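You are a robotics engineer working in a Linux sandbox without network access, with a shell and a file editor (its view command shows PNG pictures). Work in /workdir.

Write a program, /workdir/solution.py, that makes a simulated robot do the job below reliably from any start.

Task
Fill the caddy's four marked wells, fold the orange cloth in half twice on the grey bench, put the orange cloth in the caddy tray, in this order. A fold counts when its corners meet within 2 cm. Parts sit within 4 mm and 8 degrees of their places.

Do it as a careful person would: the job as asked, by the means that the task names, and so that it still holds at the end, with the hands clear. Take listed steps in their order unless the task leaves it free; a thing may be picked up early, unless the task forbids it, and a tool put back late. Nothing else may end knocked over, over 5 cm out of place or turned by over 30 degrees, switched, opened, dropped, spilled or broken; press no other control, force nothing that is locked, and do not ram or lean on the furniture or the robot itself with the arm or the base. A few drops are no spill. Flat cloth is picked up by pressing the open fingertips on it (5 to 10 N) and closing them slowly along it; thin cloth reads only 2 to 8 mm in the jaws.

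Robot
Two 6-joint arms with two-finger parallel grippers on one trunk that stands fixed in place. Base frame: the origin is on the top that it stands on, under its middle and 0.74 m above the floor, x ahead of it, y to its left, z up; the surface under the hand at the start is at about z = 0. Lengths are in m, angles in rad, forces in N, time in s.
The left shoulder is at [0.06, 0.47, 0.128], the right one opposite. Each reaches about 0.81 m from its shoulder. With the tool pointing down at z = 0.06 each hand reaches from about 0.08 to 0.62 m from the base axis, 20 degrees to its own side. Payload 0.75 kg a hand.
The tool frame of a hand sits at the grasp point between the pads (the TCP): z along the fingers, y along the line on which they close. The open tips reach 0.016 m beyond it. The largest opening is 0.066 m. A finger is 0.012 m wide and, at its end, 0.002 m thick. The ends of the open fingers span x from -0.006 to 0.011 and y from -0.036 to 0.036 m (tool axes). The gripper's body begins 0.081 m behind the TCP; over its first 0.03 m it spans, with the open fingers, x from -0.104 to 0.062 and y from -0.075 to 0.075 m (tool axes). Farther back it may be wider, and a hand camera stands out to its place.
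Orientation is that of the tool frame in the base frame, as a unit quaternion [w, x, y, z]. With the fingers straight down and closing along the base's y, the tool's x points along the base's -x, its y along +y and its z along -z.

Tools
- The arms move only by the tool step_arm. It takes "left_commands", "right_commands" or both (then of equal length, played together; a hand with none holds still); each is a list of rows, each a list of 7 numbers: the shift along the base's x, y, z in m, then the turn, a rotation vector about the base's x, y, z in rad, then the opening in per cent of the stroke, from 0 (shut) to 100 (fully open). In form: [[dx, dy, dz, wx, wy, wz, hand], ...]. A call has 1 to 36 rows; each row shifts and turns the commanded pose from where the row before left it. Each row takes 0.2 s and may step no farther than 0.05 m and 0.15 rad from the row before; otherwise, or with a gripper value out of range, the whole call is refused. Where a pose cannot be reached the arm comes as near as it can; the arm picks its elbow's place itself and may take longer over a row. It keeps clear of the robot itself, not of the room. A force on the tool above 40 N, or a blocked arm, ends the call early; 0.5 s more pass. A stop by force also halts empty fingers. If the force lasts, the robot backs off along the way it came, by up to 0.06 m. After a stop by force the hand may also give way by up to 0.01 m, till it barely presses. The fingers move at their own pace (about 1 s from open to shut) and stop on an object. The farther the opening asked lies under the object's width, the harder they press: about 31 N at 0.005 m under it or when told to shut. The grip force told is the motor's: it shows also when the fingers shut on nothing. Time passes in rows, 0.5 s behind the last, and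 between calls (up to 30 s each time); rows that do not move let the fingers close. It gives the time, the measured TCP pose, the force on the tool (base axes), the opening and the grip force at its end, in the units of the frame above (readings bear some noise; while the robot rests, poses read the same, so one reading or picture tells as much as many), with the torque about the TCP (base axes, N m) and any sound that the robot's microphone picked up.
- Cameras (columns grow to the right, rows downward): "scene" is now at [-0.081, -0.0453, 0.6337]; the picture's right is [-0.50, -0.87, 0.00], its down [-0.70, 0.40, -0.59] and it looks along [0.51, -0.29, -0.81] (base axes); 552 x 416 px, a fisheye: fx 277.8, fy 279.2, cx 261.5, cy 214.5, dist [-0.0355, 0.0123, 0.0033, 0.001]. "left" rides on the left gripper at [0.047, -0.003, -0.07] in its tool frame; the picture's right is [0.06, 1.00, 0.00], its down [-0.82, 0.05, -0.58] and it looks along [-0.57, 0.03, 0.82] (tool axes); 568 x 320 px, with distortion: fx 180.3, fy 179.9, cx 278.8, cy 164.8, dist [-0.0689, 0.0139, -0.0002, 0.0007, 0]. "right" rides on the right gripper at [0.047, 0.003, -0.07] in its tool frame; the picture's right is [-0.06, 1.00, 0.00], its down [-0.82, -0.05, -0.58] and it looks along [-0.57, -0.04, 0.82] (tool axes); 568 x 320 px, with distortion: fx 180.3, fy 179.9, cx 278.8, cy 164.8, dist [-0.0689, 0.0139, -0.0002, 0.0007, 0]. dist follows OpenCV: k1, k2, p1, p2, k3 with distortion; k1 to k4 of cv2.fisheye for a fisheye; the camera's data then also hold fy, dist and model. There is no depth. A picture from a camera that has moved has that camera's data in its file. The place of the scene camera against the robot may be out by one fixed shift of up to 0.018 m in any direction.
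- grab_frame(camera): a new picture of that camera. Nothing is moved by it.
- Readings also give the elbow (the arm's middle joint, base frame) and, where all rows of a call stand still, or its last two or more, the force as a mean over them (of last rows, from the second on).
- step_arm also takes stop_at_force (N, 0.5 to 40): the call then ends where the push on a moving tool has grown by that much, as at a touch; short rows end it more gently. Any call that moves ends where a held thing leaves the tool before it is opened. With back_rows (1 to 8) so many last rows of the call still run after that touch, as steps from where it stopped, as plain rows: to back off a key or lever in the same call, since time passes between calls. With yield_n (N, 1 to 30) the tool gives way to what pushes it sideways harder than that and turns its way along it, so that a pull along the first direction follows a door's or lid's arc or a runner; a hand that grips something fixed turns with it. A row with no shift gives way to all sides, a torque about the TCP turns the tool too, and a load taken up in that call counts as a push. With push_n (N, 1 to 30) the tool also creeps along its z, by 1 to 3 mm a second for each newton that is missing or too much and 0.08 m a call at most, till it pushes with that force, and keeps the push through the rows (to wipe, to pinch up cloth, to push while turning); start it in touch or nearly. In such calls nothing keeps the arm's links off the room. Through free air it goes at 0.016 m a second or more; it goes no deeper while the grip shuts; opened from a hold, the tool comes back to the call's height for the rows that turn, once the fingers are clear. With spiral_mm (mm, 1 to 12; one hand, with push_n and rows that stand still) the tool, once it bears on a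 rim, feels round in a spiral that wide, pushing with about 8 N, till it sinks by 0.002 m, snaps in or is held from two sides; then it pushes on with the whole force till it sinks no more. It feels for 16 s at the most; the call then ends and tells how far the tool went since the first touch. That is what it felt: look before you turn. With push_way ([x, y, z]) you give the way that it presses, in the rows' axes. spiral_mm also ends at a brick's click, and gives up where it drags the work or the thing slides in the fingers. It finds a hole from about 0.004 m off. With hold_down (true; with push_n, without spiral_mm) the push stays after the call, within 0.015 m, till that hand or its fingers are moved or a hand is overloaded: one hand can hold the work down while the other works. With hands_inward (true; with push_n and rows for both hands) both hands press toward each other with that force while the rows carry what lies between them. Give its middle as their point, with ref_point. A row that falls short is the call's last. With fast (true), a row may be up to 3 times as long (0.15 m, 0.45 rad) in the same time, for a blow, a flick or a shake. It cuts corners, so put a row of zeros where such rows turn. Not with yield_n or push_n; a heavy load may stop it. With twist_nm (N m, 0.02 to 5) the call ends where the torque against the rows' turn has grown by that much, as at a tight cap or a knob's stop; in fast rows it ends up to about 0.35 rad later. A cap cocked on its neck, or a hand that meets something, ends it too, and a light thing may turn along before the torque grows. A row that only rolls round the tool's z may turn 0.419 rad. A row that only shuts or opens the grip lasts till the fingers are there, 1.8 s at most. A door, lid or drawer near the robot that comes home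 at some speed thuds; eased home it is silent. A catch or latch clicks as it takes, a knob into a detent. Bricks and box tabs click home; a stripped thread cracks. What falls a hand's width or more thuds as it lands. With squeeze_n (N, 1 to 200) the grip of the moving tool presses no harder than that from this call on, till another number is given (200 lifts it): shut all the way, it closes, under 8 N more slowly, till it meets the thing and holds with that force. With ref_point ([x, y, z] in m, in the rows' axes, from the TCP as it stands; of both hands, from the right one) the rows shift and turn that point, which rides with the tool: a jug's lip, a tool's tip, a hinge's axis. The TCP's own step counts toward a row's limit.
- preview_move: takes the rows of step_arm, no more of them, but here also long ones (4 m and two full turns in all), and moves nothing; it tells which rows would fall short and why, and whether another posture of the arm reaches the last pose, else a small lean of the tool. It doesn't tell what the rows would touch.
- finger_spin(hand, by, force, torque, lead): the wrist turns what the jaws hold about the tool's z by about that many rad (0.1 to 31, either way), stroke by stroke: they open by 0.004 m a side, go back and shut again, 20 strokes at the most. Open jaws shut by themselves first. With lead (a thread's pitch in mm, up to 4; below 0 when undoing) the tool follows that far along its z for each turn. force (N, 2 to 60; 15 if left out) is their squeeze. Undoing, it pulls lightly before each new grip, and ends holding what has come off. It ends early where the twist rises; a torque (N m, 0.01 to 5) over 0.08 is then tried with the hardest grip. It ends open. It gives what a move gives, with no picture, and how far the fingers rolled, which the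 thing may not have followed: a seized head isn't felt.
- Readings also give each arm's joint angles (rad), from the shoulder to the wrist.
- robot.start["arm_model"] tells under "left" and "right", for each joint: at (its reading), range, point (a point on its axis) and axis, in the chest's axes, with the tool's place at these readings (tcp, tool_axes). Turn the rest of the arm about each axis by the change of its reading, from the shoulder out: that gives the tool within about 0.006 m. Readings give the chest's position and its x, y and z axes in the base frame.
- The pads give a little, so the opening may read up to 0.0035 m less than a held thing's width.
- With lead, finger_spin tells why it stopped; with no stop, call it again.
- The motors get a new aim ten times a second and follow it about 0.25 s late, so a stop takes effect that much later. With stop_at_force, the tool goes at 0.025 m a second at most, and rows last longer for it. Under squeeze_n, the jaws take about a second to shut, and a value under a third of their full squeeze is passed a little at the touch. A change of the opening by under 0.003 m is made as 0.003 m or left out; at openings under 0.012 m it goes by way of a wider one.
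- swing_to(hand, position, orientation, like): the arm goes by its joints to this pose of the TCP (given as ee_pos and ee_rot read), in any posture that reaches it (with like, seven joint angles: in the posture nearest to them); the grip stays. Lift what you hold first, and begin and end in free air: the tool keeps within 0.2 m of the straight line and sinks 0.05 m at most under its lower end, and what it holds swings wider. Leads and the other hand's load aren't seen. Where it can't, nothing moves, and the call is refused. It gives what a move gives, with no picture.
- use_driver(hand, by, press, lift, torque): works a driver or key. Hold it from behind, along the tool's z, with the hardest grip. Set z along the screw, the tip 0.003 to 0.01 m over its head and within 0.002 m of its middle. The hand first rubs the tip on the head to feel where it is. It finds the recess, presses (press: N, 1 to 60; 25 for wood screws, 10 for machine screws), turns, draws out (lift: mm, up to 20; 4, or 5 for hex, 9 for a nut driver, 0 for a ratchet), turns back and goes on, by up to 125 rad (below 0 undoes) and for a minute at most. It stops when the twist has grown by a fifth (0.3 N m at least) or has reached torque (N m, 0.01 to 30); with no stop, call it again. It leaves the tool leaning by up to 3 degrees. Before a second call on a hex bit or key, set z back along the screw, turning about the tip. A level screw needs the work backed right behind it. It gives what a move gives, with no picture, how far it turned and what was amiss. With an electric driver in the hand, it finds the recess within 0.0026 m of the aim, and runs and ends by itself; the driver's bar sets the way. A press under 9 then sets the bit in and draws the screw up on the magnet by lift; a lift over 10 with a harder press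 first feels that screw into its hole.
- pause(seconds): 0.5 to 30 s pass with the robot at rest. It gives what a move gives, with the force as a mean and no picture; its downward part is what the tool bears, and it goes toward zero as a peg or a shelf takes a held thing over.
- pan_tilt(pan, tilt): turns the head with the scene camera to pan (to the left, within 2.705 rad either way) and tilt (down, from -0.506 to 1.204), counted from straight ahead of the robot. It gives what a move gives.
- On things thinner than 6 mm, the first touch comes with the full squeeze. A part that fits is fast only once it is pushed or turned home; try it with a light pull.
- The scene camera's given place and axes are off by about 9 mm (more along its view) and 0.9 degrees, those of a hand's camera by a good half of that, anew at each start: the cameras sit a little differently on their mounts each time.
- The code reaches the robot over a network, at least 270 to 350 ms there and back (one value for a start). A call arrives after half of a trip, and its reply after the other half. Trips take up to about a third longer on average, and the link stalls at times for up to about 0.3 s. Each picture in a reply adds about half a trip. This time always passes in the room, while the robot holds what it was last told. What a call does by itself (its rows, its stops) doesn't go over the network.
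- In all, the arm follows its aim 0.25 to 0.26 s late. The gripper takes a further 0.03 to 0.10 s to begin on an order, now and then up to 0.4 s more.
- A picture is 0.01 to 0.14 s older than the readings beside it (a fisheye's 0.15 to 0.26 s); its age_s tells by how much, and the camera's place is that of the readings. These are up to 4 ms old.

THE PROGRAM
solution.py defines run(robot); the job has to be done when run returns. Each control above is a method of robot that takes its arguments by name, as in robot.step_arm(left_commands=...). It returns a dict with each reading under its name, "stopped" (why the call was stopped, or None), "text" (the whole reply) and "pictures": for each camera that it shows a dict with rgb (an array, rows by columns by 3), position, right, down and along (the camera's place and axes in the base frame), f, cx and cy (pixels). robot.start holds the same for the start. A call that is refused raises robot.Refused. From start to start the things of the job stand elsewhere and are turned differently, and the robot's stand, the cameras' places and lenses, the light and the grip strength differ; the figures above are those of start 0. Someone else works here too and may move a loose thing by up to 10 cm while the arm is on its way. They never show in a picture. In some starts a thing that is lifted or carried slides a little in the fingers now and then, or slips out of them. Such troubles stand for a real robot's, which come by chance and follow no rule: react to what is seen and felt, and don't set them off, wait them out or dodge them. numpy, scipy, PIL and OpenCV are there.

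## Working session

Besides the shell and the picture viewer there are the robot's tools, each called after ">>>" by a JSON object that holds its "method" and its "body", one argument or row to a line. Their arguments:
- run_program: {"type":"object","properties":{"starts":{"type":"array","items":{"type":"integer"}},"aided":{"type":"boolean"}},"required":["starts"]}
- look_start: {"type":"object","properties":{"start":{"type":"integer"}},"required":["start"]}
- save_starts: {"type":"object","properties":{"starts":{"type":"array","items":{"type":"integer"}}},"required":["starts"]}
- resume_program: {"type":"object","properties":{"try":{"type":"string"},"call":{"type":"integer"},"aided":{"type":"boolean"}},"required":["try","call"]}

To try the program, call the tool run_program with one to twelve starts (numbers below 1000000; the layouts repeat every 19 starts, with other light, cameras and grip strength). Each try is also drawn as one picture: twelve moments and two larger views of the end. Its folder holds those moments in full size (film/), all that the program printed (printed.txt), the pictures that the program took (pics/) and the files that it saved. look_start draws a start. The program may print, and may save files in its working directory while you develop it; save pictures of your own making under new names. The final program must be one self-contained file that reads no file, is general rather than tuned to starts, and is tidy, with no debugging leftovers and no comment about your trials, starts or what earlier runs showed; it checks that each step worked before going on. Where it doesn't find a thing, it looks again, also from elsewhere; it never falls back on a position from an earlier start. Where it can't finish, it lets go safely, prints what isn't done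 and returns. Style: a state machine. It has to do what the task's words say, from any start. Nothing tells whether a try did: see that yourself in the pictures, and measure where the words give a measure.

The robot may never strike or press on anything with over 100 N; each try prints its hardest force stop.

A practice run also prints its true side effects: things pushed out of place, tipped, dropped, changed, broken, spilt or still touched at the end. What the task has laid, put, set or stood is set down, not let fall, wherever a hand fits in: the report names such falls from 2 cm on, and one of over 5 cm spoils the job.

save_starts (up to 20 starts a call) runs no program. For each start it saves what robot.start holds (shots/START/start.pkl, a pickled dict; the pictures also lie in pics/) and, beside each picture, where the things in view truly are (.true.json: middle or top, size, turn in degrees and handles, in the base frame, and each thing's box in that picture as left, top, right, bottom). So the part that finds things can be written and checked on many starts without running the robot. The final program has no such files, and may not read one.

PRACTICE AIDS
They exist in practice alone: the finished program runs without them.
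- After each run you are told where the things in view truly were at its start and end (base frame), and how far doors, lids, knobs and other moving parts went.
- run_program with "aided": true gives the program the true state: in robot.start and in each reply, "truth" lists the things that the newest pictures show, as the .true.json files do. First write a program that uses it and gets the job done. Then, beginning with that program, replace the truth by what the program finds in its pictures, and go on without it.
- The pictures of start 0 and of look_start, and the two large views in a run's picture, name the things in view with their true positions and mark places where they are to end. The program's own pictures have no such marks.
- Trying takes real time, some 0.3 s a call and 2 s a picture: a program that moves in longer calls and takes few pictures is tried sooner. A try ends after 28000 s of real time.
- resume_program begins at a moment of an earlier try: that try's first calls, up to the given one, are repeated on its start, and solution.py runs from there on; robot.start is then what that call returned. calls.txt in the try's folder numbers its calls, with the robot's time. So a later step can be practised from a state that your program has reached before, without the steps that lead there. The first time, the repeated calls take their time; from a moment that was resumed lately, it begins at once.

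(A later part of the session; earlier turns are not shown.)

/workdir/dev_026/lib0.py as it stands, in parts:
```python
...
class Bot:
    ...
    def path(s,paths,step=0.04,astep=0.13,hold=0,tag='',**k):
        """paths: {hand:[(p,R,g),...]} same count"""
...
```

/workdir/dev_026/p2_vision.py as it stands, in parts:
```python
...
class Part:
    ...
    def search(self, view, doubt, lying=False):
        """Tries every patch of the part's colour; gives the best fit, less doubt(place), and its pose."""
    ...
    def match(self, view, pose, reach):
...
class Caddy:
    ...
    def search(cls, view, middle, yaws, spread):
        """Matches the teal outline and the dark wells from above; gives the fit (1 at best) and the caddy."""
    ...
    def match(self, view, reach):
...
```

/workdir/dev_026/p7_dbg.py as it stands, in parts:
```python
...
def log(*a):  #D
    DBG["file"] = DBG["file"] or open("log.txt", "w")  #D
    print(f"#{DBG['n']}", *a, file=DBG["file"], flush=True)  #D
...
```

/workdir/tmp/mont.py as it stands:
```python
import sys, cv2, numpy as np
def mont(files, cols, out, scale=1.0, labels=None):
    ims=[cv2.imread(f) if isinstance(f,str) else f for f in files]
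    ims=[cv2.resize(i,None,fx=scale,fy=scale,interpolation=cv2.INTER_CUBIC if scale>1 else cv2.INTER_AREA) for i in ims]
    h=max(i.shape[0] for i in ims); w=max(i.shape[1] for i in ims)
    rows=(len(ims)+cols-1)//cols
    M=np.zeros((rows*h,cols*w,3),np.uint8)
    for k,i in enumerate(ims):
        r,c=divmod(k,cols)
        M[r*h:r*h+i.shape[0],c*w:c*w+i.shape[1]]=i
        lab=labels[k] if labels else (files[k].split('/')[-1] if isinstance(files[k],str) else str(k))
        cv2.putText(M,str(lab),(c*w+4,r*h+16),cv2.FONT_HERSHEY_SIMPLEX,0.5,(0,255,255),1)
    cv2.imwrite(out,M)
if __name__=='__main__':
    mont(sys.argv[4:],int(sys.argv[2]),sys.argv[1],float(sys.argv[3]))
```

>>> {"method": "run_program", "body": {
  "starts": [0,3,4,7,8,9,12,13,14,15,17,18],
  "aided": true
}}

```text
start 0: the program ran to its end; ended at 699 s after 373 calls; force stops 0; side effects: none; picture: runs/031_start0/film.png
truly, at the start (base frame, m): teal caddy middle [0.366, -0.29, 0.014], turned 100.0 degrees; small spray bottle middle [0.309, -0.127, 0.05], turned 103.0 degrees; lens brush middle [0.147, -0.05, 0.048], turned -56.0 degrees; swab tube middle [0.412, -0.039, 0.04], turned 85.0 degrees; air duster can middle [0.234, -0.057, 0.05], turned -129.0 degrees; orange cloth middle [0.376, 0.066, 0.02], its own corners [[0.321, 0.141, 0.009], [0.358, 0.075, 0.003], [0.33, 0.041, 0.01], [0.476, 0.121, 0.001]], 26% lying open; grey bench top [0.341, -0.125, 0.0], turned -90.0 degrees; caddy tray top [0.393, -0.285, 0.004], turned 100.0 degrees; grey panel meter middle [0.406, -0.46, 0.021], turned -90.0 degrees; white panel meter middle [0.326, -0.46, 0.021], turned -90.0 degrees; black panel meter middle [0.246, -0.46, 0.021], turned -90.0 degrees; red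 mushroom head middle [0.364, -0.538, 0.013], turned -90.0 degrees; black pointer knob middle [0.298, -0.538, 0.01], turned -90.0 degrees; yellow stop collar middle [0.441, -0.543, 0.005], turned -90.0 degrees; blue pointer knob middle [0.237, -0.538, 0.01], turned -90.0 degrees; yellow patch lead middle [0.326, 0.334, 0.003]
truly, at the end (base frame, m): teal caddy middle [0.366, -0.29, 0.014], turned 100.0 degrees; small spray bottle middle [0.283, -0.379, 0.054], turned 139.0 degrees; lens brush middle [0.273, -0.331, 0.052], turned -57.0 degrees; swab tube middle [0.267, -0.286, 0.044], turned 39.0 degrees; air duster can middle [0.257, -0.235, 0.054], turned 167.0 degrees; orange cloth middle [0.393, -0.302, 0.011], its own corners [[0.437, -0.214, 0.017], [0.435, -0.257, 0.006], [0.443, -0.243, 0.005], [0.47, -0.278, 0.005]], 29% lying open; grey bench top [0.341, -0.125, 0.0], turned -90.0 degrees; caddy tray top [0.393, -0.285, 0.004], turned 100.0 degrees; black panel meter middle [0.246, -0.46, 0.021], turned -90.0 degrees; white panel meter middle [0.326, -0.46, 0.021], turned -90.0 degrees; purple network plug middle [0.217, 0.469, 0.007], turned 0.0 degrees; blue pointer knob middle [0.237, -0.538, 0.01], turned -90.0 degrees; purple network plug middle [0.259, 0.469, 0.007], turned 0.0 degrees; green network plug middle [0.217, 0.551, 0.007], turned 180.0 degrees; black pointer knob middle [0.298, -0.538, 0.01], turned -90.0 degrees; green network plug middle [0.259, 0.551, 0.007], turned 180.0 degrees

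start 3: the program ran to its end; ended at 888 s after 432 calls; force stops 0; side effects: kit cloth is still touched; picture: runs/031_start3/film.png
truly, at the start (base frame, m): teal caddy middle [0.516, -0.179, 0.014], turned 108.0 degrees; small spray bottle middle [0.201, -0.143, 0.05], turned -166.0 degrees; lens brush middle [0.18, -0.049, 0.048], turned 2.0 degrees; swab tube middle [0.533, -0.012, 0.04], turned 11.0 degrees; air duster can middle [0.358, 0.005, 0.05], turned -92.0 degrees; orange cloth middle [0.323, 0.14, 0.02], its own corners [[0.249, 0.206, 0.016], [0.293, 0.138, 0.003], [0.28, 0.088, 0.001], [0.392, 0.219, 0.001]], 27% lying open; grey bench top [0.341, -0.025, 0.0], turned -90.0 degrees; caddy tray top [0.542, -0.171, 0.004], turned 108.0 degrees; grey panel meter middle [0.406, -0.36, 0.021], turned -90.0 degrees; white panel meter middle [0.326, -0.36, 0.021], turned -90.0 degrees; black panel meter middle [0.246, -0.36, 0.021], turned -90.0 degrees; red mushroom head middle [0.364, -0.438, 0.013], turned -90.0 degrees; black pointer knob middle [0.298, -0.438, 0.01], turned -90.0 degrees; yellow stop collar middle [0.441, -0.443, 0.005], turned -90.0 degrees; blue pointer knob middle [0.237, -0.438, 0.01], turned -90.0 degrees; yellow patch lead middle [0.325, 0.434, 0.003]
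truly, at the end (base frame, m): teal caddy middle [0.516, -0.179, 0.014], turned 108.0 degrees; small spray bottle middle [0.445, -0.279, 0.054], turned -138.0 degrees; lens brush middle [0.428, -0.232, 0.052], turned -79.0 degrees; swab tube middle [0.416, -0.188, 0.044], turned -1.0 degrees; air duster can middle [0.399, -0.139, 0.054], turned -151.0 degrees; orange cloth middle [0.35, 0.087, 0.1], its own corners [[0.329, 0.144, 0.198], [0.318, 0.163, 0.177], [0.417, 0.136, 0.006], [0.413, 0.11, 0.003]], 18% lying open; grey bench top [0.341, -0.025, 0.0], turned -90.0 degrees; caddy tray top [0.542, -0.171, 0.004], turned 108.0 degrees; yellow patch lead middle [0.325, 0.434, 0.003]; purple patch lead middle [0.237, 0.434, 0.003]

start 4: the program ran to its end; ended at 591 s after 323 calls; force stops 0; side effects: none; picture: runs/031_start4/film.png
truly, at the start (base frame, m): teal caddy middle [0.451, -0.165, 0.014], turned -95.0 degrees; small spray bottle middle [0.354, 0.017, 0.05], turned -80.0 degrees; lens brush middle [0.122, 0.057, 0.048], turned -86.0 degrees; swab tube middle [0.27, -0.082, 0.04], turned 108.0 degrees; air duster can middle [0.193, -0.052, 0.05], turned -31.0 degrees; orange cloth middle [0.366, 0.173, 0.019], its own corners [[0.302, 0.259, 0.037], [0.348, 0.176, 0.001], [0.317, 0.125, 0.022], [0.415, 0.273, 0.001]], 30% lying open; grey bench top [0.341, -0.025, 0.0], turned -90.0 degrees; caddy tray top [0.423, -0.163, 0.004], turned -95.0 degrees; white panel meter middle [0.326, -0.36, 0.021], turned -90.0 degrees; black panel meter middle [0.246, -0.36, 0.021], turned -90.0 degrees; grey panel meter middle [0.406, -0.36, 0.021], turned -90.0 degrees; yellow patch lead middle [0.326, 0.434, 0.003]; red mushroom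 head middle [0.364, -0.438, 0.013], turned -90.0 degrees; black pointer knob middle [0.298, -0.438, 0.01], turned -90.0 degrees; purple patch lead middle [0.238, 0.434, 0.003]; blue pointer knob middle [0.237, -0.438, 0.01], turned -90.0 degrees
truly, at the end (base frame, m): teal caddy middle [0.451, -0.165, 0.014], turned -95.0 degrees; small spray bottle middle [0.556, -0.099, 0.054], turned -113.0 degrees; lens brush middle [0.552, -0.148, 0.052], turned -148.0 degrees; swab tube middle [0.547, -0.194, 0.044], turned 54.0 degrees; air duster can middle [0.543, -0.245, 0.054], turned -44.0 degrees; orange cloth middle [0.464, 0.096, 0.008], its own corners [[0.384, 0.142, 0.002], [0.35, 0.045, 0.001], [0.584, 0.024, 0.001], [0.627, 0.129, 0.001]], 52% lying open; grey bench top [0.341, -0.025, 0.0], turned -90.0 degrees; caddy tray top [0.423, -0.163, 0.004], turned -95.0 degrees; blue pointer knob middle [0.237, -0.438, 0.01], turned -90.0 degrees; black pointer knob middle [0.298, -0.438, 0.01], turned -90.0 degrees; purple network plug middle [0.217, 0.569, 0.007], turned 0.0 degrees; black panel meter middle [0.246, -0.36, 0.021], turned -90.0 degrees; purple network plug middle [0.259, 0.569, 0.007], turned 0.0 degrees; purple patch lead middle [0.238, 0.434, 0.003]; yellow network plug middle [0.305, 0.569, 0.007], turned 0.0 degrees; white panel meter middle [0.326, -0.36, 0.021], turned -90.0 degrees

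start 7: the program ran to its end; ended at 682 s after 365 calls; force stops 0; side effects: none; picture: runs/031_start7/film.png
truly, at the start (base frame, m): teal caddy middle [0.529, -0.148, 0.014], turned 85.0 degrees; small spray bottle middle [0.457, 0.096, 0.05], turned 63.0 degrees; lens brush middle [0.273, -0.11, 0.048], turned 42.0 degrees; swab tube middle [0.235, -0.026, 0.04], turned -132.0 degrees; air duster can middle [0.123, -0.139, 0.05], turned 26.0 degrees; orange cloth middle [0.307, 0.12, 0.019], its own corners [[0.244, 0.206, 0.03], [0.286, 0.12, 0.001], [0.255, 0.084, 0.006], [0.375, 0.183, 0.001]], 26% lying open; grey bench top [0.341, -0.025, 0.0], turned -90.0 degrees; caddy tray top [0.557, -0.151, 0.004], turned 85.0 degrees; white panel meter middle [0.326, -0.36, 0.021], turned -90.0 degrees; black panel meter middle [0.246, -0.36, 0.021], turned -90.0 degrees; grey panel meter middle [0.406, -0.36, 0.021], turned -90.0 degrees; yellow patch lead middle [0.326, 0.434, 0.003]; purple patch lead middle [0.238, 0.434, 0.003]; black pointer knob middle [0.298, -0.438, 0.01], turned -90.0 degrees; red mushroom head middle [0.364, -0.438, 0.013], turned -90.0 degrees; blue pointer knob middle [0.237, -0.438, 0.01], turned -90.0 degrees
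truly, at the end (base frame, m): teal caddy middle [0.528, -0.149, 0.014], turned 84.0 degrees; small spray bottle middle [0.423, -0.213, 0.054], turned 41.0 degrees; lens brush middle [0.428, -0.163, 0.052], turned 48.0 degrees; swab tube middle [0.433, -0.117, 0.044], turned -123.0 degrees; air duster can middle [0.437, -0.065, 0.054], turned 7.0 degrees; orange cloth middle [0.538, -0.164, 0.011], its own corners [[0.61, -0.097, 0.007], [0.598, -0.095, 0.006], [0.593, -0.095, 0.005], [0.617, -0.14, 0.007]], 27% lying open; grey bench top [0.341, -0.025, 0.0], turned -90.0 degrees; caddy tray top [0.556, -0.151, 0.004], turned 84.0 degrees; blue pointer knob middle [0.237, -0.438, 0.01], turned -90.0 degrees; black pointer knob middle [0.298, -0.438, 0.01], turned -90.0 degrees; black panel meter middle [0.246, -0.36, 0.021], turned -90.0 degrees; purple network plug middle [0.217, 0.569, 0.007], turned 0.0 degrees; purple patch lead middle [0.238, 0.434, 0.003]; purple network plug middle [0.259, 0.569, 0.007], turned 0.0 degrees; red mushroom head middle [0.364, -0.438, 0.013], turned -90.0 degrees; white panel meter middle [0.326, -0.36, 0.021], turned -90.0 degrees

start 8: the program ran to its end; ended at 538 s after 273 calls; force stops 0; side effects: none; picture: runs/031_start8/film.png
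truly, at the start (base frame, m): teal caddy middle [0.395, -0.206, 0.014], turned -97.0 degrees; small spray bottle middle [0.299, -0.041, 0.05], turned 88.0 degrees; lens brush middle [0.39, 0.0, 0.048], turned -51.0 degrees; swab tube middle [0.166, 0.062, 0.04], turned -85.0 degrees; air duster can middle [0.127, -0.084, 0.05], turned -85.0 degrees; orange cloth middle [0.338, 0.104, 0.019], its own corners [[0.278, 0.169, 0.011], [0.325, 0.106, 0.003], [0.297, 0.051, 0.008], [0.402, 0.195, 0.001]], 28% lying open; grey bench top [0.341, -0.025, 0.0], turned -90.0 degrees; caddy tray top [0.368, -0.203, 0.004], turned -97.0 degrees; white panel meter middle [0.326, -0.36, 0.021], turned -90.0 degrees; black panel meter middle [0.246, -0.36, 0.021], turned -90.0 degrees; grey panel meter middle [0.406, -0.36, 0.021], turned -90.0 degrees; yellow patch lead middle [0.325, 0.434, 0.003]; red mushroom head middle [0.364, -0.438, 0.013], turned -90.0 degrees; purple patch lead middle [0.237, 0.434, 0.003]; black pointer knob middle [0.298, -0.438, 0.01], turned -90.0 degrees; blue pointer knob middle [0.237, -0.438, 0.01], turned -90.0 degrees
truly, at the end (base frame, m): teal caddy middle [0.394, -0.207, 0.014], turned -97.0 degrees; small spray bottle middle [0.501, -0.146, 0.054], turned 41.0 degrees; lens brush middle [0.495, -0.195, 0.052], turned -85.0 degrees; swab tube middle [0.489, -0.239, 0.044], turned -119.0 degrees; air duster can middle [0.482, -0.291, 0.054], turned -108.0 degrees; orange cloth middle [0.363, -0.218, 0.013], its own corners [[0.434, -0.166, 0.019], [0.421, -0.158, 0.012], [0.427, -0.164, 0.006], [0.432, -0.164, 0.024]], 22% lying open; grey bench top [0.341, -0.025, 0.0], turned -90.0 degrees; caddy tray top [0.367, -0.203, 0.004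], turned -97.0 degrees; blue pointer knob middle [0.237, -0.438, 0.01], turned -90.0 degrees; black pointer knob middle [0.298, -0.438, 0.01], turned -90.0 degrees; black panel meter middle [0.246, -0.36, 0.021], turned -90.0 degrees; purple network plug middle [0.217, 0.57, 0.007], turned 0.0 degrees; purple patch lead middle [0.237, 0.434, 0.003]; purple network plug middle [0.259, 0.57, 0.007], turned 0.0 degrees; red mushroom head middle [0.364, -0.438, 0.013], turned -90.0 degrees; white panel meter middle [0.326, -0.36, 0.021], turned -90.0 degrees

start 9: the program ran to its end; ended at 704 s after 356 calls; force stops 3, the hardest at 40 N; side effects: none; picture: runs/031_start9/film.png
truly, at the start (base frame, m): teal caddy middle [0.327, -0.187, 0.014], turned -86.0 degrees; small spray bottle middle [0.492, -0.134, 0.05], turned 58.0 degrees; lens brush middle [0.098, -0.083, 0.048], turned -86.0 degrees; swab tube middle [0.178, 0.065, 0.04], turned 120.0 degrees; air duster can middle [0.498, -0.023, 0.05], turned -6.0 degrees; orange cloth middle [0.371, 0.208, 0.02], its own corners [[0.322, 0.284, 0.006], [0.36, 0.205, 0.001], [0.314, 0.182, 0.006], [0.446, 0.281, 0.001]], 24% lying open; grey bench top [0.341, -0.025, 0.0], turned -90.0 degrees; caddy tray top [0.299, -0.188, 0.004], turned -86.0 degrees; white panel meter middle [0.326, -0.36, 0.021], turned -90.0 degrees; black panel meter middle [0.246, -0.36, 0.021], turned -90.0 degrees; grey panel meter middle [0.406, -0.36, 0.021], turned -90.0 degrees; red mushroom head middle [0.364, -0.438, 0.013], turned -90.0 degrees; black pointer knob middle [0.298, -0.438, 0.01], turned -90.0 degrees; blue pointer knob middle [0.237, -0.438, 0.01], turned -90.0 degrees; yellow stop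 collar middle [0.441, -0.443, 0.005], turned -90.0 degrees; yellow patch lead middle [0.326, 0.434, 0.003]
truly, at the end (base frame, m): teal caddy middle [0.326, -0.188, 0.014], turned -86.0 degrees; small spray bottle middle [0.419, -0.107, 0.054], turned 64.0 degrees; lens brush middle [0.423, -0.156, 0.052], turned -112.0 degrees; swab tube middle [0.426, -0.201, 0.044], turned 104.0 degrees; air duster can middle [0.429, -0.255, 0.054], turned 26.0 degrees; orange cloth middle [0.415, 0.089, 0.018], its own corners [[0.362, 0.135, 0.001], [0.386, 0.036, 0.014], [0.497, 0.139, 0.001], [0.508, 0.114, 0.001]], 29% lying open; grey bench top [0.341, -0.025, 0.0], turned -90.0 degrees; caddy tray top [0.298, -0.189, 0.004], turned -86.0 degrees; purple network plug middle [0.217, 0.569, 0.007], turned 0.0 degrees; blue pointer knob middle [0.237, -0.438, 0.01], turned -90.0 degrees; purple network plug middle [0.259, 0.569, 0.007], turned 0.0 degrees; purple patch lead middle [0.238, 0.434, 0.003]; black pointer knob middle [0.298, -0.438, 0.01], turned -90.0 degrees; black panel meter middle [0.246, -0.36, 0.021], turned -90.0 degrees; yellow network plug middle [0.305, 0.569, 0.007], turned 0.0 degrees; red mushroom head middle [0.364, -0.438, 0.013], turned -90.0 degrees

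start 12: the program ran to its end; ended at 749 s after 374 calls; force stops 1, the hardest at 40 N; side effects: none; picture: runs/031_start12/film.png
truly, at the start (base frame, m): teal caddy middle [0.333, -0.15, 0.014], turned -88.0 degrees; small spray bottle middle [0.425, 0.03, 0.05], turned 118.0 degrees; lens brush middle [0.367, 0.043, 0.048], turned 144.0 degrees; swab tube middle [0.267, 0.153, 0.04], turned 179.0 degrees; air duster can middle [0.295, 0.084, 0.05], turned 105.0 degrees; orange cloth middle [0.363, 0.211, 0.019], its own corners [[0.293, 0.271, 0.013], [0.349, 0.213, 0.001], [0.311, 0.169, 0.011], [0.437, 0.275, 0.003]], 24% lying open; grey bench top [0.341, 0.025, 0.0], turned -90.0 degrees; caddy tray top [0.305, -0.151, 0.004], turned -88.0 degrees; black panel meter middle [0.246, -0.31, 0.021], turned -90.0 degrees; white panel meter middle [0.326, -0.31, 0.021], turned -90.0 degrees; grey panel meter middle [0.406, -0.31, 0.021], turned -90.0 degrees; yellow patch lead middle [0.325, 0.484, 0.003]; purple patch lead middle [0.237, 0.484, 0.003]; black pointer knob middle [0.298, -0.388, 0.01], turned -90.0 degrees; blue pointer knob middle [0.237, -0.388, 0.01], turned -90.0 degrees; red mushroom head middle [0.364, -0.388, 0.013], turned -90.0 degrees
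truly, at the end (base frame, m): teal caddy middle [0.333, -0.15, 0.014], turned -88.0 degrees; small spray bottle middle [0.43, -0.073, 0.054], turned 88.0 degrees; lens brush middle [0.43, -0.122, 0.052], turned 165.0 degrees; swab tube middle [0.432, -0.168, 0.044], turned 145.0 degrees; air duster can middle [0.434, -0.219, 0.054], turned 117.0 degrees; orange cloth middle [0.512, 0.133, 0.011], its own corners [[0.462, 0.016, 0.001], [0.517, 0.064, 0.001], [0.469, 0.263, 0.005], [0.476, 0.271, 0.001]], 29% lying open; grey bench top [0.341, 0.025, 0.0], turned -90.0 degrees; caddy tray top [0.306, -0.151, 0.004], turned -88.0 degrees; purple patch lead middle [0.237, 0.484, 0.003]; yellow patch lead middle [0.325, 0.484, 0.003]; purple network plug middle [0.217, 0.62, 0.007], turned 0.0 degrees; purple network plug middle [0.259, 0.62, 0.007], turned 0.0 degrees; yellow network plug middle [0.305, 0.62, 0.007], turned 0.0 degrees; yellow network plug middle [0.347, 0.62, 0.007], turned 0.0 degrees; grey panel meter middle [0.406, -0.31, 0.021], turned -90.0 degrees; green network plug middle [0.217, 0.701, 0.007], turned -180.0 degrees

start 13: the program ran to its end; ended at 656 s after 322 calls; force stops 1, the hardest at 40 N; side effects: kit cloth is still touched; picture: runs/031_start13/film.png
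truly, at the start (base frame, m): teal caddy middle [0.327, -0.2, 0.014], turned -80.0 degrees; small spray bottle middle [0.532, -0.025, 0.05], turned 106.0 degrees; lens brush middle [0.347, -0.007, 0.048], turned 149.0 degrees; swab tube middle [0.129, 0.016, 0.04], turned 85.0 degrees; air duster can middle [0.246, 0.084, 0.05], turned -63.0 degrees; orange cloth middle [0.363, 0.21, 0.019], its own corners [[0.277, 0.269, 0.035], [0.343, 0.215, 0.001], [0.331, 0.155, 0.029], [0.383, 0.319, 0.001]], 29% lying open; grey bench top [0.341, -0.025, 0.0], turned -90.0 degrees; caddy tray top [0.3, -0.205, 0.004], turned -80.0 degrees; white panel meter middle [0.326, -0.36, 0.021], turned -90.0 degrees; grey panel meter middle [0.406, -0.36, 0.021], turned -90.0 degrees; black panel meter middle [0.246, -0.36, 0.021], turned -90.0 degrees; red mushroom head middle [0.364, -0.438, 0.013], turned -90.0 degrees; black pointer knob middle [0.298, -0.438, 0.01], turned -90.0 degrees; blue pointer knob middle [0.237, -0.438, 0.01], turned -90.0 degrees; yellow patch lead middle [0.326, 0.434, 0.003]; yellow stop collar middle [0.441, -0.443, 0.005], turned -90.0 degrees
truly, at the end (base frame, m): teal caddy middle [0.325, -0.2, 0.014], turned -80.0 degrees; small spray bottle middle [0.409, -0.111, 0.054], turned 63.0 degrees; lens brush middle [0.417, -0.159, 0.052], turned 178.0 degrees; swab tube middle [0.425, -0.205, 0.044], turned 15.0 degrees; air duster can middle [0.434, -0.254, 0.054], turned -59.0 degrees; orange cloth middle [0.53, 0.119, 0.21], its own corners [[0.53, 0.106, 0.196], [0.54, 0.103, 0.197], [0.533, 0.12, 0.053], [0.493, 0.19, 0.252]], 12% lying open; grey bench top [0.341, -0.025, 0.0], turned -90.0 degrees; caddy tray top [0.298, -0.205,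 0.004], turned -80.0 degrees; yellow patch lead middle [0.326, 0.434, 0.003]

start 14: the program ran to its end; ended at 649 s after 315 calls; force stops 0; side effects: none; picture: runs/031_start14/film.png
truly, at the start (base frame, m): teal caddy middle [0.295, -0.151, 0.014], turned -90.0 degrees; small spray bottle middle [0.337, 0.062, 0.05], turned -97.0 degrees; lens brush middle [0.397, 0.099, 0.048], turned -120.0 degrees; swab tube middle [0.52, -0.001, 0.04], turned 117.0 degrees; air duster can middle [0.23, 0.008, 0.05], turned 141.0 degrees; orange cloth middle [0.381, 0.261, 0.02], its own corners [[0.3, 0.298, 0.019], [0.354, 0.262, 0.003], [0.353, 0.197, 0.015], [0.416, 0.362, 0.001]], 28% lying open; grey bench top [0.341, 0.025, 0.0], turned -90.0 degrees; caddy tray top [0.267, -0.151, 0.004], turned -90.0 degrees; white panel meter middle [0.326, -0.31, 0.021], turned -90.0 degrees; grey panel meter middle [0.406, -0.31, 0.021], turned -90.0 degrees; black panel meter middle [0.246, -0.31, 0.021], turned -90.0 degrees; red mushroom head middle [0.364, -0.388, 0.013], turned -90.0 degrees; black pointer knob middle [0.298, -0.388, 0.01], turned -90.0 degrees; blue pointer knob middle [0.237, -0.388, 0.01], turned -90.0 degrees; yellow stop collar middle [0.441, -0.393, 0.005], turned -90.0 degrees; yellow patch lead middle [0.326, 0.484, 0.003]
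truly, at the end (base frame, m): teal caddy middle [0.29, -0.164, 0.014], turned -94.0 degrees; small spray bottle middle [0.394, -0.096, 0.054], turned -160.0 degrees; lens brush middle [0.39, -0.147, 0.052], turned -161.0 degrees; swab tube middle [0.31, 0.059, 0.04], turned 84.0 degrees; air duster can middle [0.383, -0.243, 0.054], turned 132.0 degrees; orange cloth middle [0.381, 0.261, 0.02], its own corners [[0.3, 0.298, 0.019], [0.354, 0.262, 0.003], [0.353, 0.197, 0.015], [0.416, 0.362, 0.001]], 28% lying open; grey bench top [0.341, 0.025, 0.0], turned -90.0 degrees; caddy tray top [0.263, -0.162, 0.004], turned -94.0 degrees; purple patch lead middle [0.238, 0.484, 0.003]; blue pointer knob middle [0.237, -0.388, 0.01], turned -90.0 degrees; black pointer knob middle [0.298, -0.388, 0.01], turned -90.0 degrees; purple network plug middle [0.217, 0.619, 0.007], turned 0.0 degrees; yellow patch lead middle [0.326, 0.484, 0.003]; purple network plug middle [0.259, 0.619, 0.007], turned 0.0 degrees; red mushroom head middle [0.364, -0.388, 0.013], turned -90.0 degrees; black panel meter middle [0.246, -0.31, 0.021], turned -90.0 degrees

start 15: the program ran to its end; ended at 896 s after 423 calls; force stops 0; side effects: kit cloth is still touched; picture: runs/031_start15/film.png
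truly, at the start (base frame, m): teal caddy middle [0.395, -0.271, 0.014], turned -77.0 degrees; small spray bottle middle [0.394, -0.099, 0.05], turned 68.0 degrees; lens brush middle [0.18, -0.262, 0.048], turned 64.0 degrees; swab tube middle [0.214, -0.124, 0.04], turned 91.0 degrees; air duster can middle [0.206, -0.189, 0.05], turned 176.0 degrees; orange cloth middle [0.371, 0.09, 0.018], its own corners [[0.28, 0.131, 0.017], [0.322, 0.093, 0.001], [0.361, 0.042, 0.017], [0.425, 0.198, 0.001]], 32% lying open; grey bench top [0.341, -0.125, 0.0], turned -90.0 degrees; caddy tray top [0.368, -0.277, 0.004], turned -77.0 degrees; yellow network plug middle [0.347, 0.469, 0.007], turned 0.0 degrees; yellow network plug middle [0.305, 0.469, 0.007], turned 0.0 degrees; red network plug middle [0.347, 0.551, 0.007], turned -180.0 degrees; patch chart middle [0.615, 0.51, 0.133], turned -90.0 degrees; red network plug middle [0.305, 0.551, 0.007], turned -180.0 degrees; white panel meter middle [0.326, -0.46, 0.021], turned -90.0 degrees; purple network plug middle [0.259, 0.469, 0.007], turned 0.0 degrees; black panel meter middle [0.246, -0.46, 0.021], turned -90.0 degrees
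truly, at the end (base frame, m): teal caddy middle [0.395, -0.271, 0.014], turned -77.0 degrees; small spray bottle middle [0.474, -0.176, 0.054], turned 49.0 degrees; lens brush middle [0.485, -0.223, 0.052], turned 90.0 degrees; swab tube middle [0.496, -0.267, 0.044], turned 112.0 degrees; air duster can middle [0.508, -0.319, 0.054], turned -164.0 degrees; orange cloth middle [0.42, 0.05, 0.055], its own corners [[0.314, -0.072, 0.001], [0.358, 0.165, 0.001], [0.419, 0.166, 0.13], [0.421, -0.08, 0.134]], 45% lying open; grey bench top [0.341, -0.125, 0.0], turned -90.0 degrees; caddy tray top [0.368, -0.277, 0.004], turned -77.0 degrees; yellow patch lead middle [0.326, 0.334, 0.003]; purple patch lead middle [0.238, 0.334, 0.003]; yellow network plug middle [0.347, 0.469, 0.007], turned 0.0 degrees; yellow network plug middle [0.305, 0.469, 0.007], turned 0.0 degrees; purple network plug middle [0.259, 0.469, 0.007], turned 0.0 degrees; purple network plug middle [0.217, 0.469, 0.007], turned 0.0 degrees; patch chart middle [0.615, 0.51, 0.133], turned -90.0 degrees; grey panel meter middle [0.406, -0.46, 0.021], turned -90.0 degrees

start 17: the program ran to its end; ended at 701 s after 375 calls; force stops 0; side effects: none; picture: runs/031_start17/film.png
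truly, at the start (base frame, m): teal caddy middle [0.307, -0.144, 0.014], turned -79.0 degrees; small spray bottle middle [0.519, -0.038, 0.05], turned -24.0 degrees; lens brush middle [0.255, 0.113, 0.048], turned 115.0 degrees; swab tube middle [0.304, 0.053, 0.04], turned -46.0 degrees; air duster can middle [0.209, 0.048, 0.05], turned 170.0 degrees; orange cloth middle [0.393, 0.251, 0.02], its own corners [[0.309, 0.291, 0.01], [0.362, 0.243, 0.001], [0.367, 0.22, 0.011], [0.486, 0.321, 0.001]], 27% lying open; grey bench top [0.341, 0.025, 0.0], turned -90.0 degrees; caddy tray top [0.28, -0.149, 0.004], turned -79.0 degrees; white panel meter middle [0.326, -0.31, 0.021], turned -90.0 degrees; black panel meter middle [0.246, -0.31, 0.021], turned -90.0 degrees; grey panel meter middle [0.406, -0.31, 0.021], turned -90.0 degrees; red mushroom head middle [0.364, -0.388, 0.013], turned -90.0 degrees; black pointer knob middle [0.298, -0.388, 0.01], turned -90.0 degrees; yellow patch lead middle [0.326, 0.484, 0.003]; blue pointer knob middle [0.237, -0.388, 0.01], turned -90.0 degrees; purple patch lead middle [0.238, 0.484, 0.003]
truly, at the end (base frame, m): teal caddy middle [0.303, -0.145, 0.014], turned -80.0 degrees; small spray bottle middle [0.387, -0.054, 0.054], turned -28.0 degrees; lens brush middle [0.396, -0.103, 0.052], turned 88.0 degrees; swab tube middle [0.404, -0.149, 0.044], turned -55.0 degrees; air duster can middle [0.412, -0.2, 0.054], turned 174.0 degrees; orange cloth middle [0.48, 0.144, 0.005], its own corners [[0.307, 0.084, 0.001], [0.39, 0.187, 0.012], [0.565, 0.16, 0.001], [0.562, -0.017, 0.002]], 75% lying open; grey bench top [0.341, 0.025, 0.0], turned -90.0 degrees; caddy tray top [0.276, -0.15, 0.004], turned -80.0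 degrees; purple patch lead middle [0.238, 0.484, 0.003]; blue pointer knob middle [0.237, -0.388, 0.01], turned -90.0 degrees; black pointer knob middle [0.298, -0.388, 0.01], turned -90.0 degrees; yellow patch lead middle [0.326, 0.484, 0.003]; purple network plug middle [0.217, 0.619, 0.007], turned 0.0 degrees; purple network plug middle [0.259, 0.619, 0.007], turned 0.0 degrees; red mushroom head middle [0.364, -0.388, 0.013], turned -90.0 degrees; black panel meter middle [0.246, -0.31, 0.021], turned -90.0 degrees

start 18: the program ran to its end; ended at 624 s after 307 calls; force stops 1, the hardest at 40 N; side effects: none; picture: runs/031_start18/film.png
truly, at the start (base frame, m): teal caddy middle [0.418, -0.303, 0.014], turned -83.0 degrees; small spray bottle middle [0.182, -0.139, 0.05], turned -121.0 degrees; lens brush middle [0.274, -0.12, 0.048], turned -148.0 degrees; swab tube middle [0.417, -0.109, 0.04], turned 39.0 degrees; air duster can middle [0.213, -0.027, 0.05], turned -125.0 degrees; orange cloth middle [0.394, 0.078, 0.018], its own corners [[0.297, 0.093, 0.021], [0.359, 0.062, 0.003], [0.386, 0.014, 0.01], [0.4, 0.172, 0.001]], 29% lying open; grey bench top [0.341, -0.125, 0.0], turned -90.0 degrees; caddy tray top [0.39, -0.306, 0.004], turned -83.0 degrees; white panel meter middle [0.326, -0.46, 0.021], turned -90.0 degrees; grey panel meter middle [0.406, -0.46, 0.021], turned -90.0 degrees; black panel meter middle [0.246, -0.46, 0.021], turned -90.0 degrees; yellow patch lead middle [0.326, 0.334, 0.003]; purple patch lead middle [0.238, 0.334, 0.003]; red mushroom head middle [0.364, -0.538, 0.013], turned -90.0 degrees; black pointer knob middle [0.298, -0.538, 0.01], turned -90.0 degrees; blue pointer knob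 middle [0.237, -0.538, 0.01], turned -90.0 degrees
truly, at the end (base frame, m): teal caddy middle [0.407, -0.308, 0.014], turned -84.0 degrees; small spray bottle middle [0.498, -0.224, 0.054], turned -164.0 degrees; lens brush middle [0.503, -0.274, 0.052], turned -124.0 degrees; swab tube middle [0.508, -0.319, 0.044], turned 60.0 degrees; air duster can middle [0.512, -0.37, 0.054], turned -123.0 degrees; orange cloth middle [0.381, -0.007, 0.004], its own corners [[0.239, 0.068, 0.002], [0.337, -0.064, 0.002], [0.53, 0.022, 0.004], [0.464, 0.037, 0.003]], 52% lying open; grey bench top [0.341, -0.125, 0.0], turned -90.0 degrees; caddy tray top [0.38, -0.311, 0.004], turned -84.0 degrees; black panel meter middle [0.246, -0.46, 0.021], turned -90.0 degrees; white panel meter middle [0.326, -0.46, 0.021], turned -90.0 degrees; purple network plug middle [0.217, 0.47, 0.007], turned 0.0 degrees; purple network plug middle [0.259, 0.47, 0.007], turned 0.0 degrees; green network plug middle [0.217, 0.551, 0.007], turned -180.0 degrees; green network plug middle [0.259, 0.551, 0.007], turned -180.0 degrees; blue pointer knob middle [0.237, -0.538, 0.01], turned -90.0 degrees; yellow network plug middle [0.305, 0.47, 0.007], turned 0.0 degrees
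```

```bash
cd /workdir; cat > tmp/q.py <<'EOF'
import sys,re,glob
pre=sys.argv[1]; starts=sys.argv[2:] or sorted(int(d.split('start')[-1]) for d in glob.glob(f'/workdir/runs/{pre}_start*'))
for s in starts:
    out=[]
    for l in open(f'/workdir/runs/{pre}_start{s}/log.txt'):
        l=re.sub(r'np\.float64|array','',l.strip()); l=re.sub(r'\s+',' ',l); n,_,r=l.partition(' ')
        if r.startswith('AREA'): out.append(f'{n} A{r.split()[1]}')
        elif r.startswith('DRAG'): out.append('drag'+('F' if '[0.62' in r[-25:] else 'N'))
        elif r.startswith('SETBACK'): out.append(f'{n}!!'+r[8:58])
        elif r.startswith('PINCH'): out.append(f'{n} PINCH'+r.split()[1])
        elif r.startswith('BARE'): out.append('bare'+r.split()[1][:4])
        elif r.startswith('LOWER'): out.append('low'+r.split()[1]+'/'+','.join(re.findall(r'\(\((\d\.\d+)\)',r)))
        elif r.startswith('TURN'): out.append('turn'+r.split()[1]+r.split()[2][0])
        elif r.startswith('CARRY'): out.append(f'{n} CARRY')
        elif re.match('T (FOLD|END)',r): out.append(f'{n} **'+r.split()[1]+r.split('meet')[1].replace(' ',''))
        elif r.startswith('== STATE spread'): out.append('spread')
        elif r.startswith('T survey') and 'meet []' not in r and out and out[-2][:4]=='turn': out.append(r.split('meet')[1].replace(' ',''))
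    print(f'--{s}:',' '.join(out))
EOF
python tmp/q.py 031
```

```text
Traceback (most recent call last):
  File "/workdir/tmp/q.py", line 17, in <module>
    elif r.startswith('T survey') and 'meet []' not in r and out and out[-2][:4]=='turn': out.append(r.split('meet')[1].replace(' ',''))
                                                                     ~~~^^^^
IndexError: list index out of range
```

```bash
cd /workdir; sed -i "s/and out and out\[-2\]/and len(out)>1 and out[-2]/" tmp/q.py; python tmp/q.py 031
```

```text
--0: #113 A0.27 dragF #127 A0.67 dragN #141 A0.62 #152 PINCH252 low274/0.91,0.9 #164 **FOLD1[12,17] #167 A0.51 turn-87l #176 A0.47 [12,15] #188 PINCH92 bare0.0 spread #209 A0.48 #222 PINCH58 bare0.0 low92/0.88,0.09 spread #245 A0.39 turn6l #254 A0.46 [16,21] #266 PINCH75 bare0.0 low111/0.93,0.63 low109/0.93,0.7 low110/0.96,0.76 #290 **FOLD2[9,15,15,52,58,65] #293 A0.23 turn-79r #302 A0.24 [16,16,23,45,58,67] #302 CARRY #328!!the caddy is not in sight #337!!the caddy is not in sight #346!!the caddy is not in sight #355!!the caddy is not in sight #364!!the caddy is not in sight #373!!the caddy is not in sight
--3: #235 A0.3 dragF #248 A0.47 dragN #262 A0.52 #274 PINCH261 low274/0.94,0.92 #285 **FOLD1[8,15] #288 A0.52 turn-93l #297 A0.51 [9,15] #308 PINCH104 bare0.0 spread #332 A0.47 #344 PINCH92 bare0.0 spread #365 A0.46 turn9l #374 A0.52 [22,25] #385 PINCH96 bare0.0 spread #409 A0.45 turn7l #418 A0.52 [26,30] #430 PINCH105 bare0.0
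--4: #123 A0.31 dragF #137 A0.51 dragN #151 A0.75 dragF #165 A0.79 #177 PINCH188 #179!!stopped in row 10 (left hand): the held thing left spread #186 A0.38 dragF #199 A0.43 dragN #213 A0.43 dragN #227 A0.42 dragF #240 A0.45 dragN #254 A0.45 dragF #267 A0.46 dragN #281 A0.47 dragF #295 A0.49 dragN #309 A0.52 dragF #323 A0.53
--7: #153 A0.27 dragF #166 A0.35 dragN #180 A0.56 dragF #193 A0.57 dragN #207 A0.57 #218 PINCH241 low273/0.92,0.95 #230 **FOLD1[2,7] #233 A0.51 turn-91l #242 A0.49 [2,7] turn-10l #251 A0.49 [2,7] #263 PINCH64 bare0.0 low111/0.96,0.67 low112/0.95,0.7 #287 **FOLD2[2,5,7,50,50,52] #288!!the arm fell short of its aim #293 A0.25 turn-94l #302 A0.26 [8,12,14,47,51,57] #302 CARRY #329!!the caddy is not in sight #338!!the caddy is not in sight #347!!the caddy is not in sight #356!!the caddy is not in sight #365!!the caddy is not in sight
--8: #148 A0.28 dragF #162 A0.65 dragN #176 A0.81 #187 PINCH257 low280/0.89,0.95 #198 **FOLD1[8,14] #201 A0.51 turn-89l #210 A0.5 [9,12] #222 PINCH94 bare0.0 low144/0.46,0.88 #240 **FOLD2[9,13,13,17,17,18] #243 A0.22 turn-96l #252 A0.22 [11,12,14,18,20,29] #252 CARRY #273 **END[5,10,14,16,17,18]
--9: #13!!stopped in row 5 (right hand): the held thing left #137 A0.27 dragF #150 A0.4 dragN #164 A0.67 dragF #177 A0.68 dragN #191 A0.54 #202 PINCH237 low278/0.94,0.95 #215 **FOLD1[8,14] #218 A0.53 turn-89l #227 A0.52 [8,14] #239 PINCH68 bare0.0 #243!!stopped in row 14 (left hand): the force on the to spread #245!!the arm fell short of its aim #250 A0.4 turn44l #259 A0.39 [5,6] #272 PINCH54 bare0.0 spread #296 A0.41 turn-81l #305 A0.4 [24,41] turn28l #314 A0.43 [18,43] turn8l #323 A0.43 [18,41] turn4l #332 A0.43 [18,40] #346 PINCH73 bare0.0 #349!!stopped in row 7 (left hand): the arm was blocked  spread #351!!stopped in row 11 (left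 hand): the held thing left #356 A0.3
--12: #175 A0.29 dragF #182!!stopped in row 4 (left hand): the force on the too #187 A0.29 dragN #200 A0.31 dragF #214 A0.52 dragN #227 A0.67 dragF #242 A0.68 dragN #256 A0.68 dragF #270 A0.71 dragN #284 A0.68 dragF #298 A0.7 dragN #311 A0.73 dragF #325 A0.81 dragN #339 A0.79 #349 PINCH241 low235/0.91,0.38 low237/0.9,0.33 low236/0.91,0.37 spread #366!!the arm fell short of its aim spread #367!!the arm fell short of its aim #370!!stopped in row 16 (right hand): the arm was blocke #372!!the arm fell short of its aim #374!!the arm fell short of its aim
--13: #127 A0.3 dragF #140 A0.38 dragN #153 A0.43 dragF #166 A0.57 #178 PINCH250 low282/0.91,0.82 #191 **FOLD1[2,6] #194 A0.5 turn-92l #203 A0.47 [2,7] #215 PINCH79 bare0.0 low39/0.46,0.13 low36/0.5,0.12 low37/0.54,0.15 #234!!the arm fell short of its aim spread #235!!the arm fell short of its aim #240 A0.22 turn-20l #245!!the arm fell short of its aim #247!!stopped in row 3 (left hand): the held thing left  #252 A0.2 turn-48l #261 A0.23 [60,60] #274 PINCH146 bare0.0 spread #295 A0.35 #306 PINCH91 bare0.0 spread #321!!the arm fell short of its aim spread #322!!the arm fell short of its aim
--14: #271!!the swab tube does not go into its well
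--15: #131 A0.33 dragF #145 A0.61 dragN #159 A0.94 #170 PINCH240 spread #190 A0.77 #201 PINCH220 spread #221 A0.75 dragF #234 A0.97 dragN #248 A0.85 dragF #261 A0.95 #273 PINCH262 #274!!the cloth is not in the fingers #279 A0.94 #292 PINCH230 #295!!the arm fell short of its aim spread #302 A0.94 #313 PINCH220 low257/0.14,0.81 low255/0.12,0.87 spread #335 A0.95 #346 PINCH218 low261/0.17,0.88 low259/0.15,0.9 low259/0.14,0.86 spread #369 A0.89 #380 PINCH213 low258/0.15,0.85 low259/0.14,0.82 low256/0.13,0.84 spread #403 A0.91 #414 PINCH226
--17: #185 A0.29 dragF #199 A0.35 dragF #212 A0.43 dragN #226 A0.5 dragF #239 A0.52 dragN #253 A0.53 dragF #267 A0.51 dragN #280 A0.48 dragF #293 A0.46 dragN #306 A0.47 dragF #320 A0.49 dragN #333 A0.47 dragF #347 A0.52 dragN #361 A0.6 dragF #375 A0.78
--18: #134 A0.31 dragF #148 A0.4 dragN #162 A0.66 #173 PINCH242 low266/0.94,0.89 #185 **FOLD1[3,7] #188 A0.5 turn-91l #197 A0.48 [3,9] #211 PINCH76 bare0.0 low94/0.06,0.38 #219!!stopped in row 3 (right hand): the force on the to spread #226 A0.5 turn4l #235 A0.51 [67] turn-1l #244 A0.51 [67] turn-1l #253 A0.51 [67] turn-2l #262 A0.51 [66] turn-1l #271 A0.51 [66] turn-2l #280 A0.51 [66] turn-2l #289 A0.51 [67] turn0l #298 A0.51 [66] turn-2l #307 A0.51 [67]
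```

```bash
cd /workdir; for s in 0 3 7 8 9 13 18; do echo "--- $s"; sed -n '/T FOLD1/,$p' runs/031_start$s/log.txt | grep -E " T (before|peeled|hang|short|down|FOLD2)|PINCH|PAIR|closed|HOLD|LOWER" | sed 's/np.float64//g; s/array//g' | tr -s ' ' | cut -c1-130 | head -14; done
```

```text
--- 0
#176 PAIR [((1.8), -8, 34), ((0.2), 97, 0)]
#182 T before 0.47 0.029 [268 -43 14] [265 -36 1] [471 144 5] [462 140 13] meet [12, 15]
#187 closed left [-9. -0.2 6.8] 0.004
#187 closed right [-10.5 -1.8 0.7] 0.0025
#188 T peeled 0.37 0.05 [313 -18 49] [305 -12 33] [453 146 5] [442 140 14] meet [15, 18]
#188 PINCH 92 {'left': 0.025, 'right': 0.019}
#188 HOLD left 0.004 31.2 (1, ([-24, 6, 10]))
#188 HOLD right 0.0025 9.8 (0, ([-71, 62, 22]))
#191 HOLD left 0.0037 31.0 (1, ([-15, 20, 12]))
#191 HOLD right 0.0019 8.5 (0, ([ 1, 92, 29]))
#191 T hang 0.09 0.323 [191 89 323] [184 101 308] [174 100 64] [177 106 84] meet [20, 21]
#192 T short 0.28 0.087 [345 90 87] [339 102 72] [306 102 1] [365 155 1] meet [20]
#195 HOLD left 0.0037 31.2 (1, ([-15, 19, 12]))
#195 HOLD right 0.0019 9.4 (0, ([-5, 90, 20]))
--- 3
#297 PAIR [((0.1), -31, 9), ((1.1), 60, 34)]
#303 T before 0.51 0.015 [250 138 15] [248 144 1] [514 217 5] [505 215 5] meet [9, 15]
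#307 closed left [-20.5 -0. 1.4] 0.0096
#307 closed right [-17.3 -11.1 8.8] 0.0034
#308 T peeled 0.38 0.059 [310 138 45] [303 147 34] [488 230 5] [479 226 5] meet [9, 15]
#308 PINCH 104 {'left': 0.025, 'right': 0.019}
#308 HOLD left 0.0042 11.1 (1, ([-12, 7, 12]))
#308 HOLD right 0.0034 9.6 (0, ([-30, 99, 16]))
#311 HOLD left 0.0035 24.9 (1, ([-10, 8, 11]))
#311 HOLD right 0.0034 9.1 (0, ([-2, 86, 41]))
#311 T hang 0.08 0.321 [187 165 321] [183 175 309] [201 178 61] [203 179 82] meet [16, 21]
#312 T short 0.25 0.082 [344 173 78] [341 183 67] [304 127 1] [359 143 2] meet [15, 57]
#316 HOLD left 0.0035 24.5 (1, ([-10, 9, 12]))
#316 HOLD right 0.0032 8.5 (0, ([-1, 93, 32]))
--- 7
#251 PAIR [((0.0), -42, 0), ((1.5), 58, 34)]
#257 T before 0.49 0.018 [252 206 3] [251 205 1] [526 214 6] [520 213 11] meet [2, 7]
#262 closed left [-22.3 6.6 -0.5] 0.0029
#262 closed right [-16.3 -7.5 11.3] 0.004
#263 T peeled 0.36 0.057 [294 198 29] [296 195 22] [527 207 5] [521 207 11] meet [7, 8]
#263 PINCH 64 {'left': 0.025, 'right': 0.019}
#263 HOLD left 0.0029 32.8 (1, ([-16, 15, -3]))
#263 HOLD right 0.0042 22.1 (1, ([-22, 83, -5]))
#266 HOLD left 0.0029 32.8 (1, ([-15, 17, -5]))
#266 HOLD right 0.004 21.3 (1, ([-10, 81, -8]))
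#266 T hang 0.09 0.334 [182 182 308] [184 179 302] [228 188 75] [227 195 93] meet [7, 19]
#267 T short 0.22 0.072 [333 184 49] [334 179 42] [334 182 1] [377 214 3] meet [8, 41, 48, 53, 67]
#271 HOLD left 0.0029 32.6 (1, ([-14, 16, -5]))
#271 HOLD right 0.0042 21.9 (1, ([17, 68, 2]))
--- 8
#210 PAIR [((1.6), -32, 34), ((0.0), 70, 0)]
#216 T before 0.5 0.023 [244 102 1] [499 200 1] [506 190 2] [251 100 7] meet [9, 12]
#221 closed left [-16.8 1.9 11. ] 0.0042
#221 closed right [-14.9 -4.4 1.6] 0.0011
#222 T peeled 0.39 0.049 [294 111 38] [494 202 1] [500 196 2] [301 106 44] meet [8, 10]
#222 PINCH 94 {'left': 0.025, 'right': 0.019}
#222 HOLD left 0.0042 11.5 (3, ([-12, 13, 17]))
#222 HOLD right 0.0011 33.2 (3, ([-40, 100, 20]))
#225 HOLD left 0.0042 11.1 (3, ([-10, 17, 17]))
#225 HOLD right 0.0011 33.4 (3, ([-9, 99, 13]))
#225 T hang 0.08 0.329 [177 174 307] [187 145 70] [200 162 70] [182 167 314] meet [11, 21]
#226 T short 0.22 0.082 [338 175 70] [341 191 11] [351 200 2] [342 167 77] meet [11, 16, 61]
#229 HOLD left 0.0042 11.5 (3, ([-11, 17, 17]))
#229 HOLD right 0.0011 33.3 (3, ([-10, 97, 5]))
--- 9
#227 PAIR [((0.0), -41, 0), ((1.5), 62, 34)]
#233 T before 0.51 0.02 [249 176 12] [242 182 1] [517 204 6] [513 197 9] meet [8, 14]
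#238 closed left [-26.1 4.6 1.4] 0.0025
#238 closed right [-22.8 -12.6 5.8] 0.0088
#239 T peeled 0.4 0.055 [294 168 46] [290 167 33] [526 205 6] [521 198 9] meet [9, 13]
#239 PINCH 68 {'left': 0.025, 'right': 0.019}
#239 HOLD left 0.0027 7.9 (1, ([-12, 2, 12]))
#239 HOLD right 0.009 22.5 (1, ([-28, 75, 0]))
#242 HOLD left 0.0025 8.0 (1, ([-11, 8, 12]))
#242 HOLD right 0.0088 22.1 (0, ([-3, 72, 17]))
#242 T hang 0.1 0.332 [193 156 326] [189 160 312] [199 187 60] [202 183 70] meet [11, 15]
#259 PAIR [((1.5), -67, 34), ((1.4), 19, 17)]
#265 T before 0.39 0.027 [280 209 1] [274 207 1] [401 248 1] [399 247 6] meet [5, 6]
#271 closed left [-11.1 -12.7 8.3] 0.0035
--- 13
#203 PAIR [((1.6), -26, 34), ((0.1), 71, 9)]
#209 T before 0.49 0.022 [239 105 3] [240 105 1] [455 243 4] [454 236 4] meet [2, 7]
#214 closed left [-19.8 3.8 11.4] 0.0034
#214 closed right [-11.1 -3. -0.6] 0.0028
#215 T peeled 0.4 0.059 [284 109 27] [287 104 1] [453 249 4] [452 241 4] meet [8, 26]
#215 PINCH 79 {'left': 0.025, 'right': 0.019}
#215 HOLD left 0.0034 25.8 (0, ([-28, 7, 3]))
#215 HOLD right 0.0029 6.6 (1, ([-55, 76, -30]))
#218 HOLD left 0.0034 26.1 (0, ([-26, 15, 4]))
#218 HOLD right 0.0029 7.0 (0, ([-17, 80, -1]))
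#218 T hang 0.09 0.329 [171 179 298] [168 184 280] [184 152 65] [219 166 82] meet [18, 41]
#219 T short 0.23 0.088 [329 183 63] [324 180 43] [318 129 4] [356 162 8] meet [20, 50, 50, 64, 64]
#221 LOWER 39 [((0.46), (2, ([ 1, -8, 4]))), ((0.13), (2, ([-15, 28, 4])))]
#223 HOLD left 0.0034 25.6 (0, ([-26, 15, 4]))
--- 18
#197 PAIR [((1.8), -11, 34), ((0.2), 89, 9)]
#203 T before 0.48 0.021 [252 -41 2] [250 -44 1] [461 133 4] [461 124 4] meet [3, 9]
#210 closed left [-15.4 -0.9 3.6] 0.0037
#210 closed right [-1.7 -6.5 -0. ] 0.0077
#211 T peeled 0.42 0.048 [299 -21 26] [284 -79 1] [445 130 4] [446 122 4] meet [8, 64]
#211 PINCH 76 {'left': 0.025, 'right': 0.019}
#211 HOLD left 0.0035 17.2 (0, ([-23, 16, -9]))
#211 HOLD right 0.0075 21.2 (1, ([-86, 19, -26]))
#214 HOLD left 0.0035 16.1 (0, ([-13, 28, -7]))
#214 HOLD right 0.007 20.3 (0, ([-1, 91, 7]))
#214 T hang 0.14 0.307 [186 77 291] [200 -29 185] [206 17 12] [192 96 88] meet []
#215 T short 0.26 0.069 [343 70 53] [397 -44 6] [243 -6 1] [391 80 1] meet []
#217 LOWER 94 [((0.06), (0, ([29, 35, 52]))), ((0.38), (2, ([-21, 39, 1])))]
```

```bash
cd /workdir; cat > tmp/after.py <<'EOF'
# after.py PREFIX regex offsets letters cols scale starts...: debug pictures near the first log line matching
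import sys,re,glob,os
sys.path.insert(0,'/workdir/tmp')
from mont import mont
pre,rx,count,letters,cols,scale=sys.argv[1:7]; fs=[];lb=[]
for s in sys.argv[7:]:
    r=f'/workdir/runs/{pre}_start{s}'; m=re.search(rf'^#(\d+) .*{rx}',open(r+'/log.txt').read(),re.M)
    if not m: continue
    f=sorted((x for x in glob.glob(f'{r}/[{letters}]0*.jpg') if int(x[-8:-4])>=int(m[1])),key=lambda x:x[-8:-4])[:int(count)]
    fs+=f; lb+=[f'{s}:{x[-9:-4]}' for x in f]
mont(fs,int(cols),'/workdir/tmp/a.png',float(scale),lb)
EOF
python tmp/after.py 031 BARE 2 h 6 0.62 0 3 7 8 9 13 18
```

```text
(no output)
```

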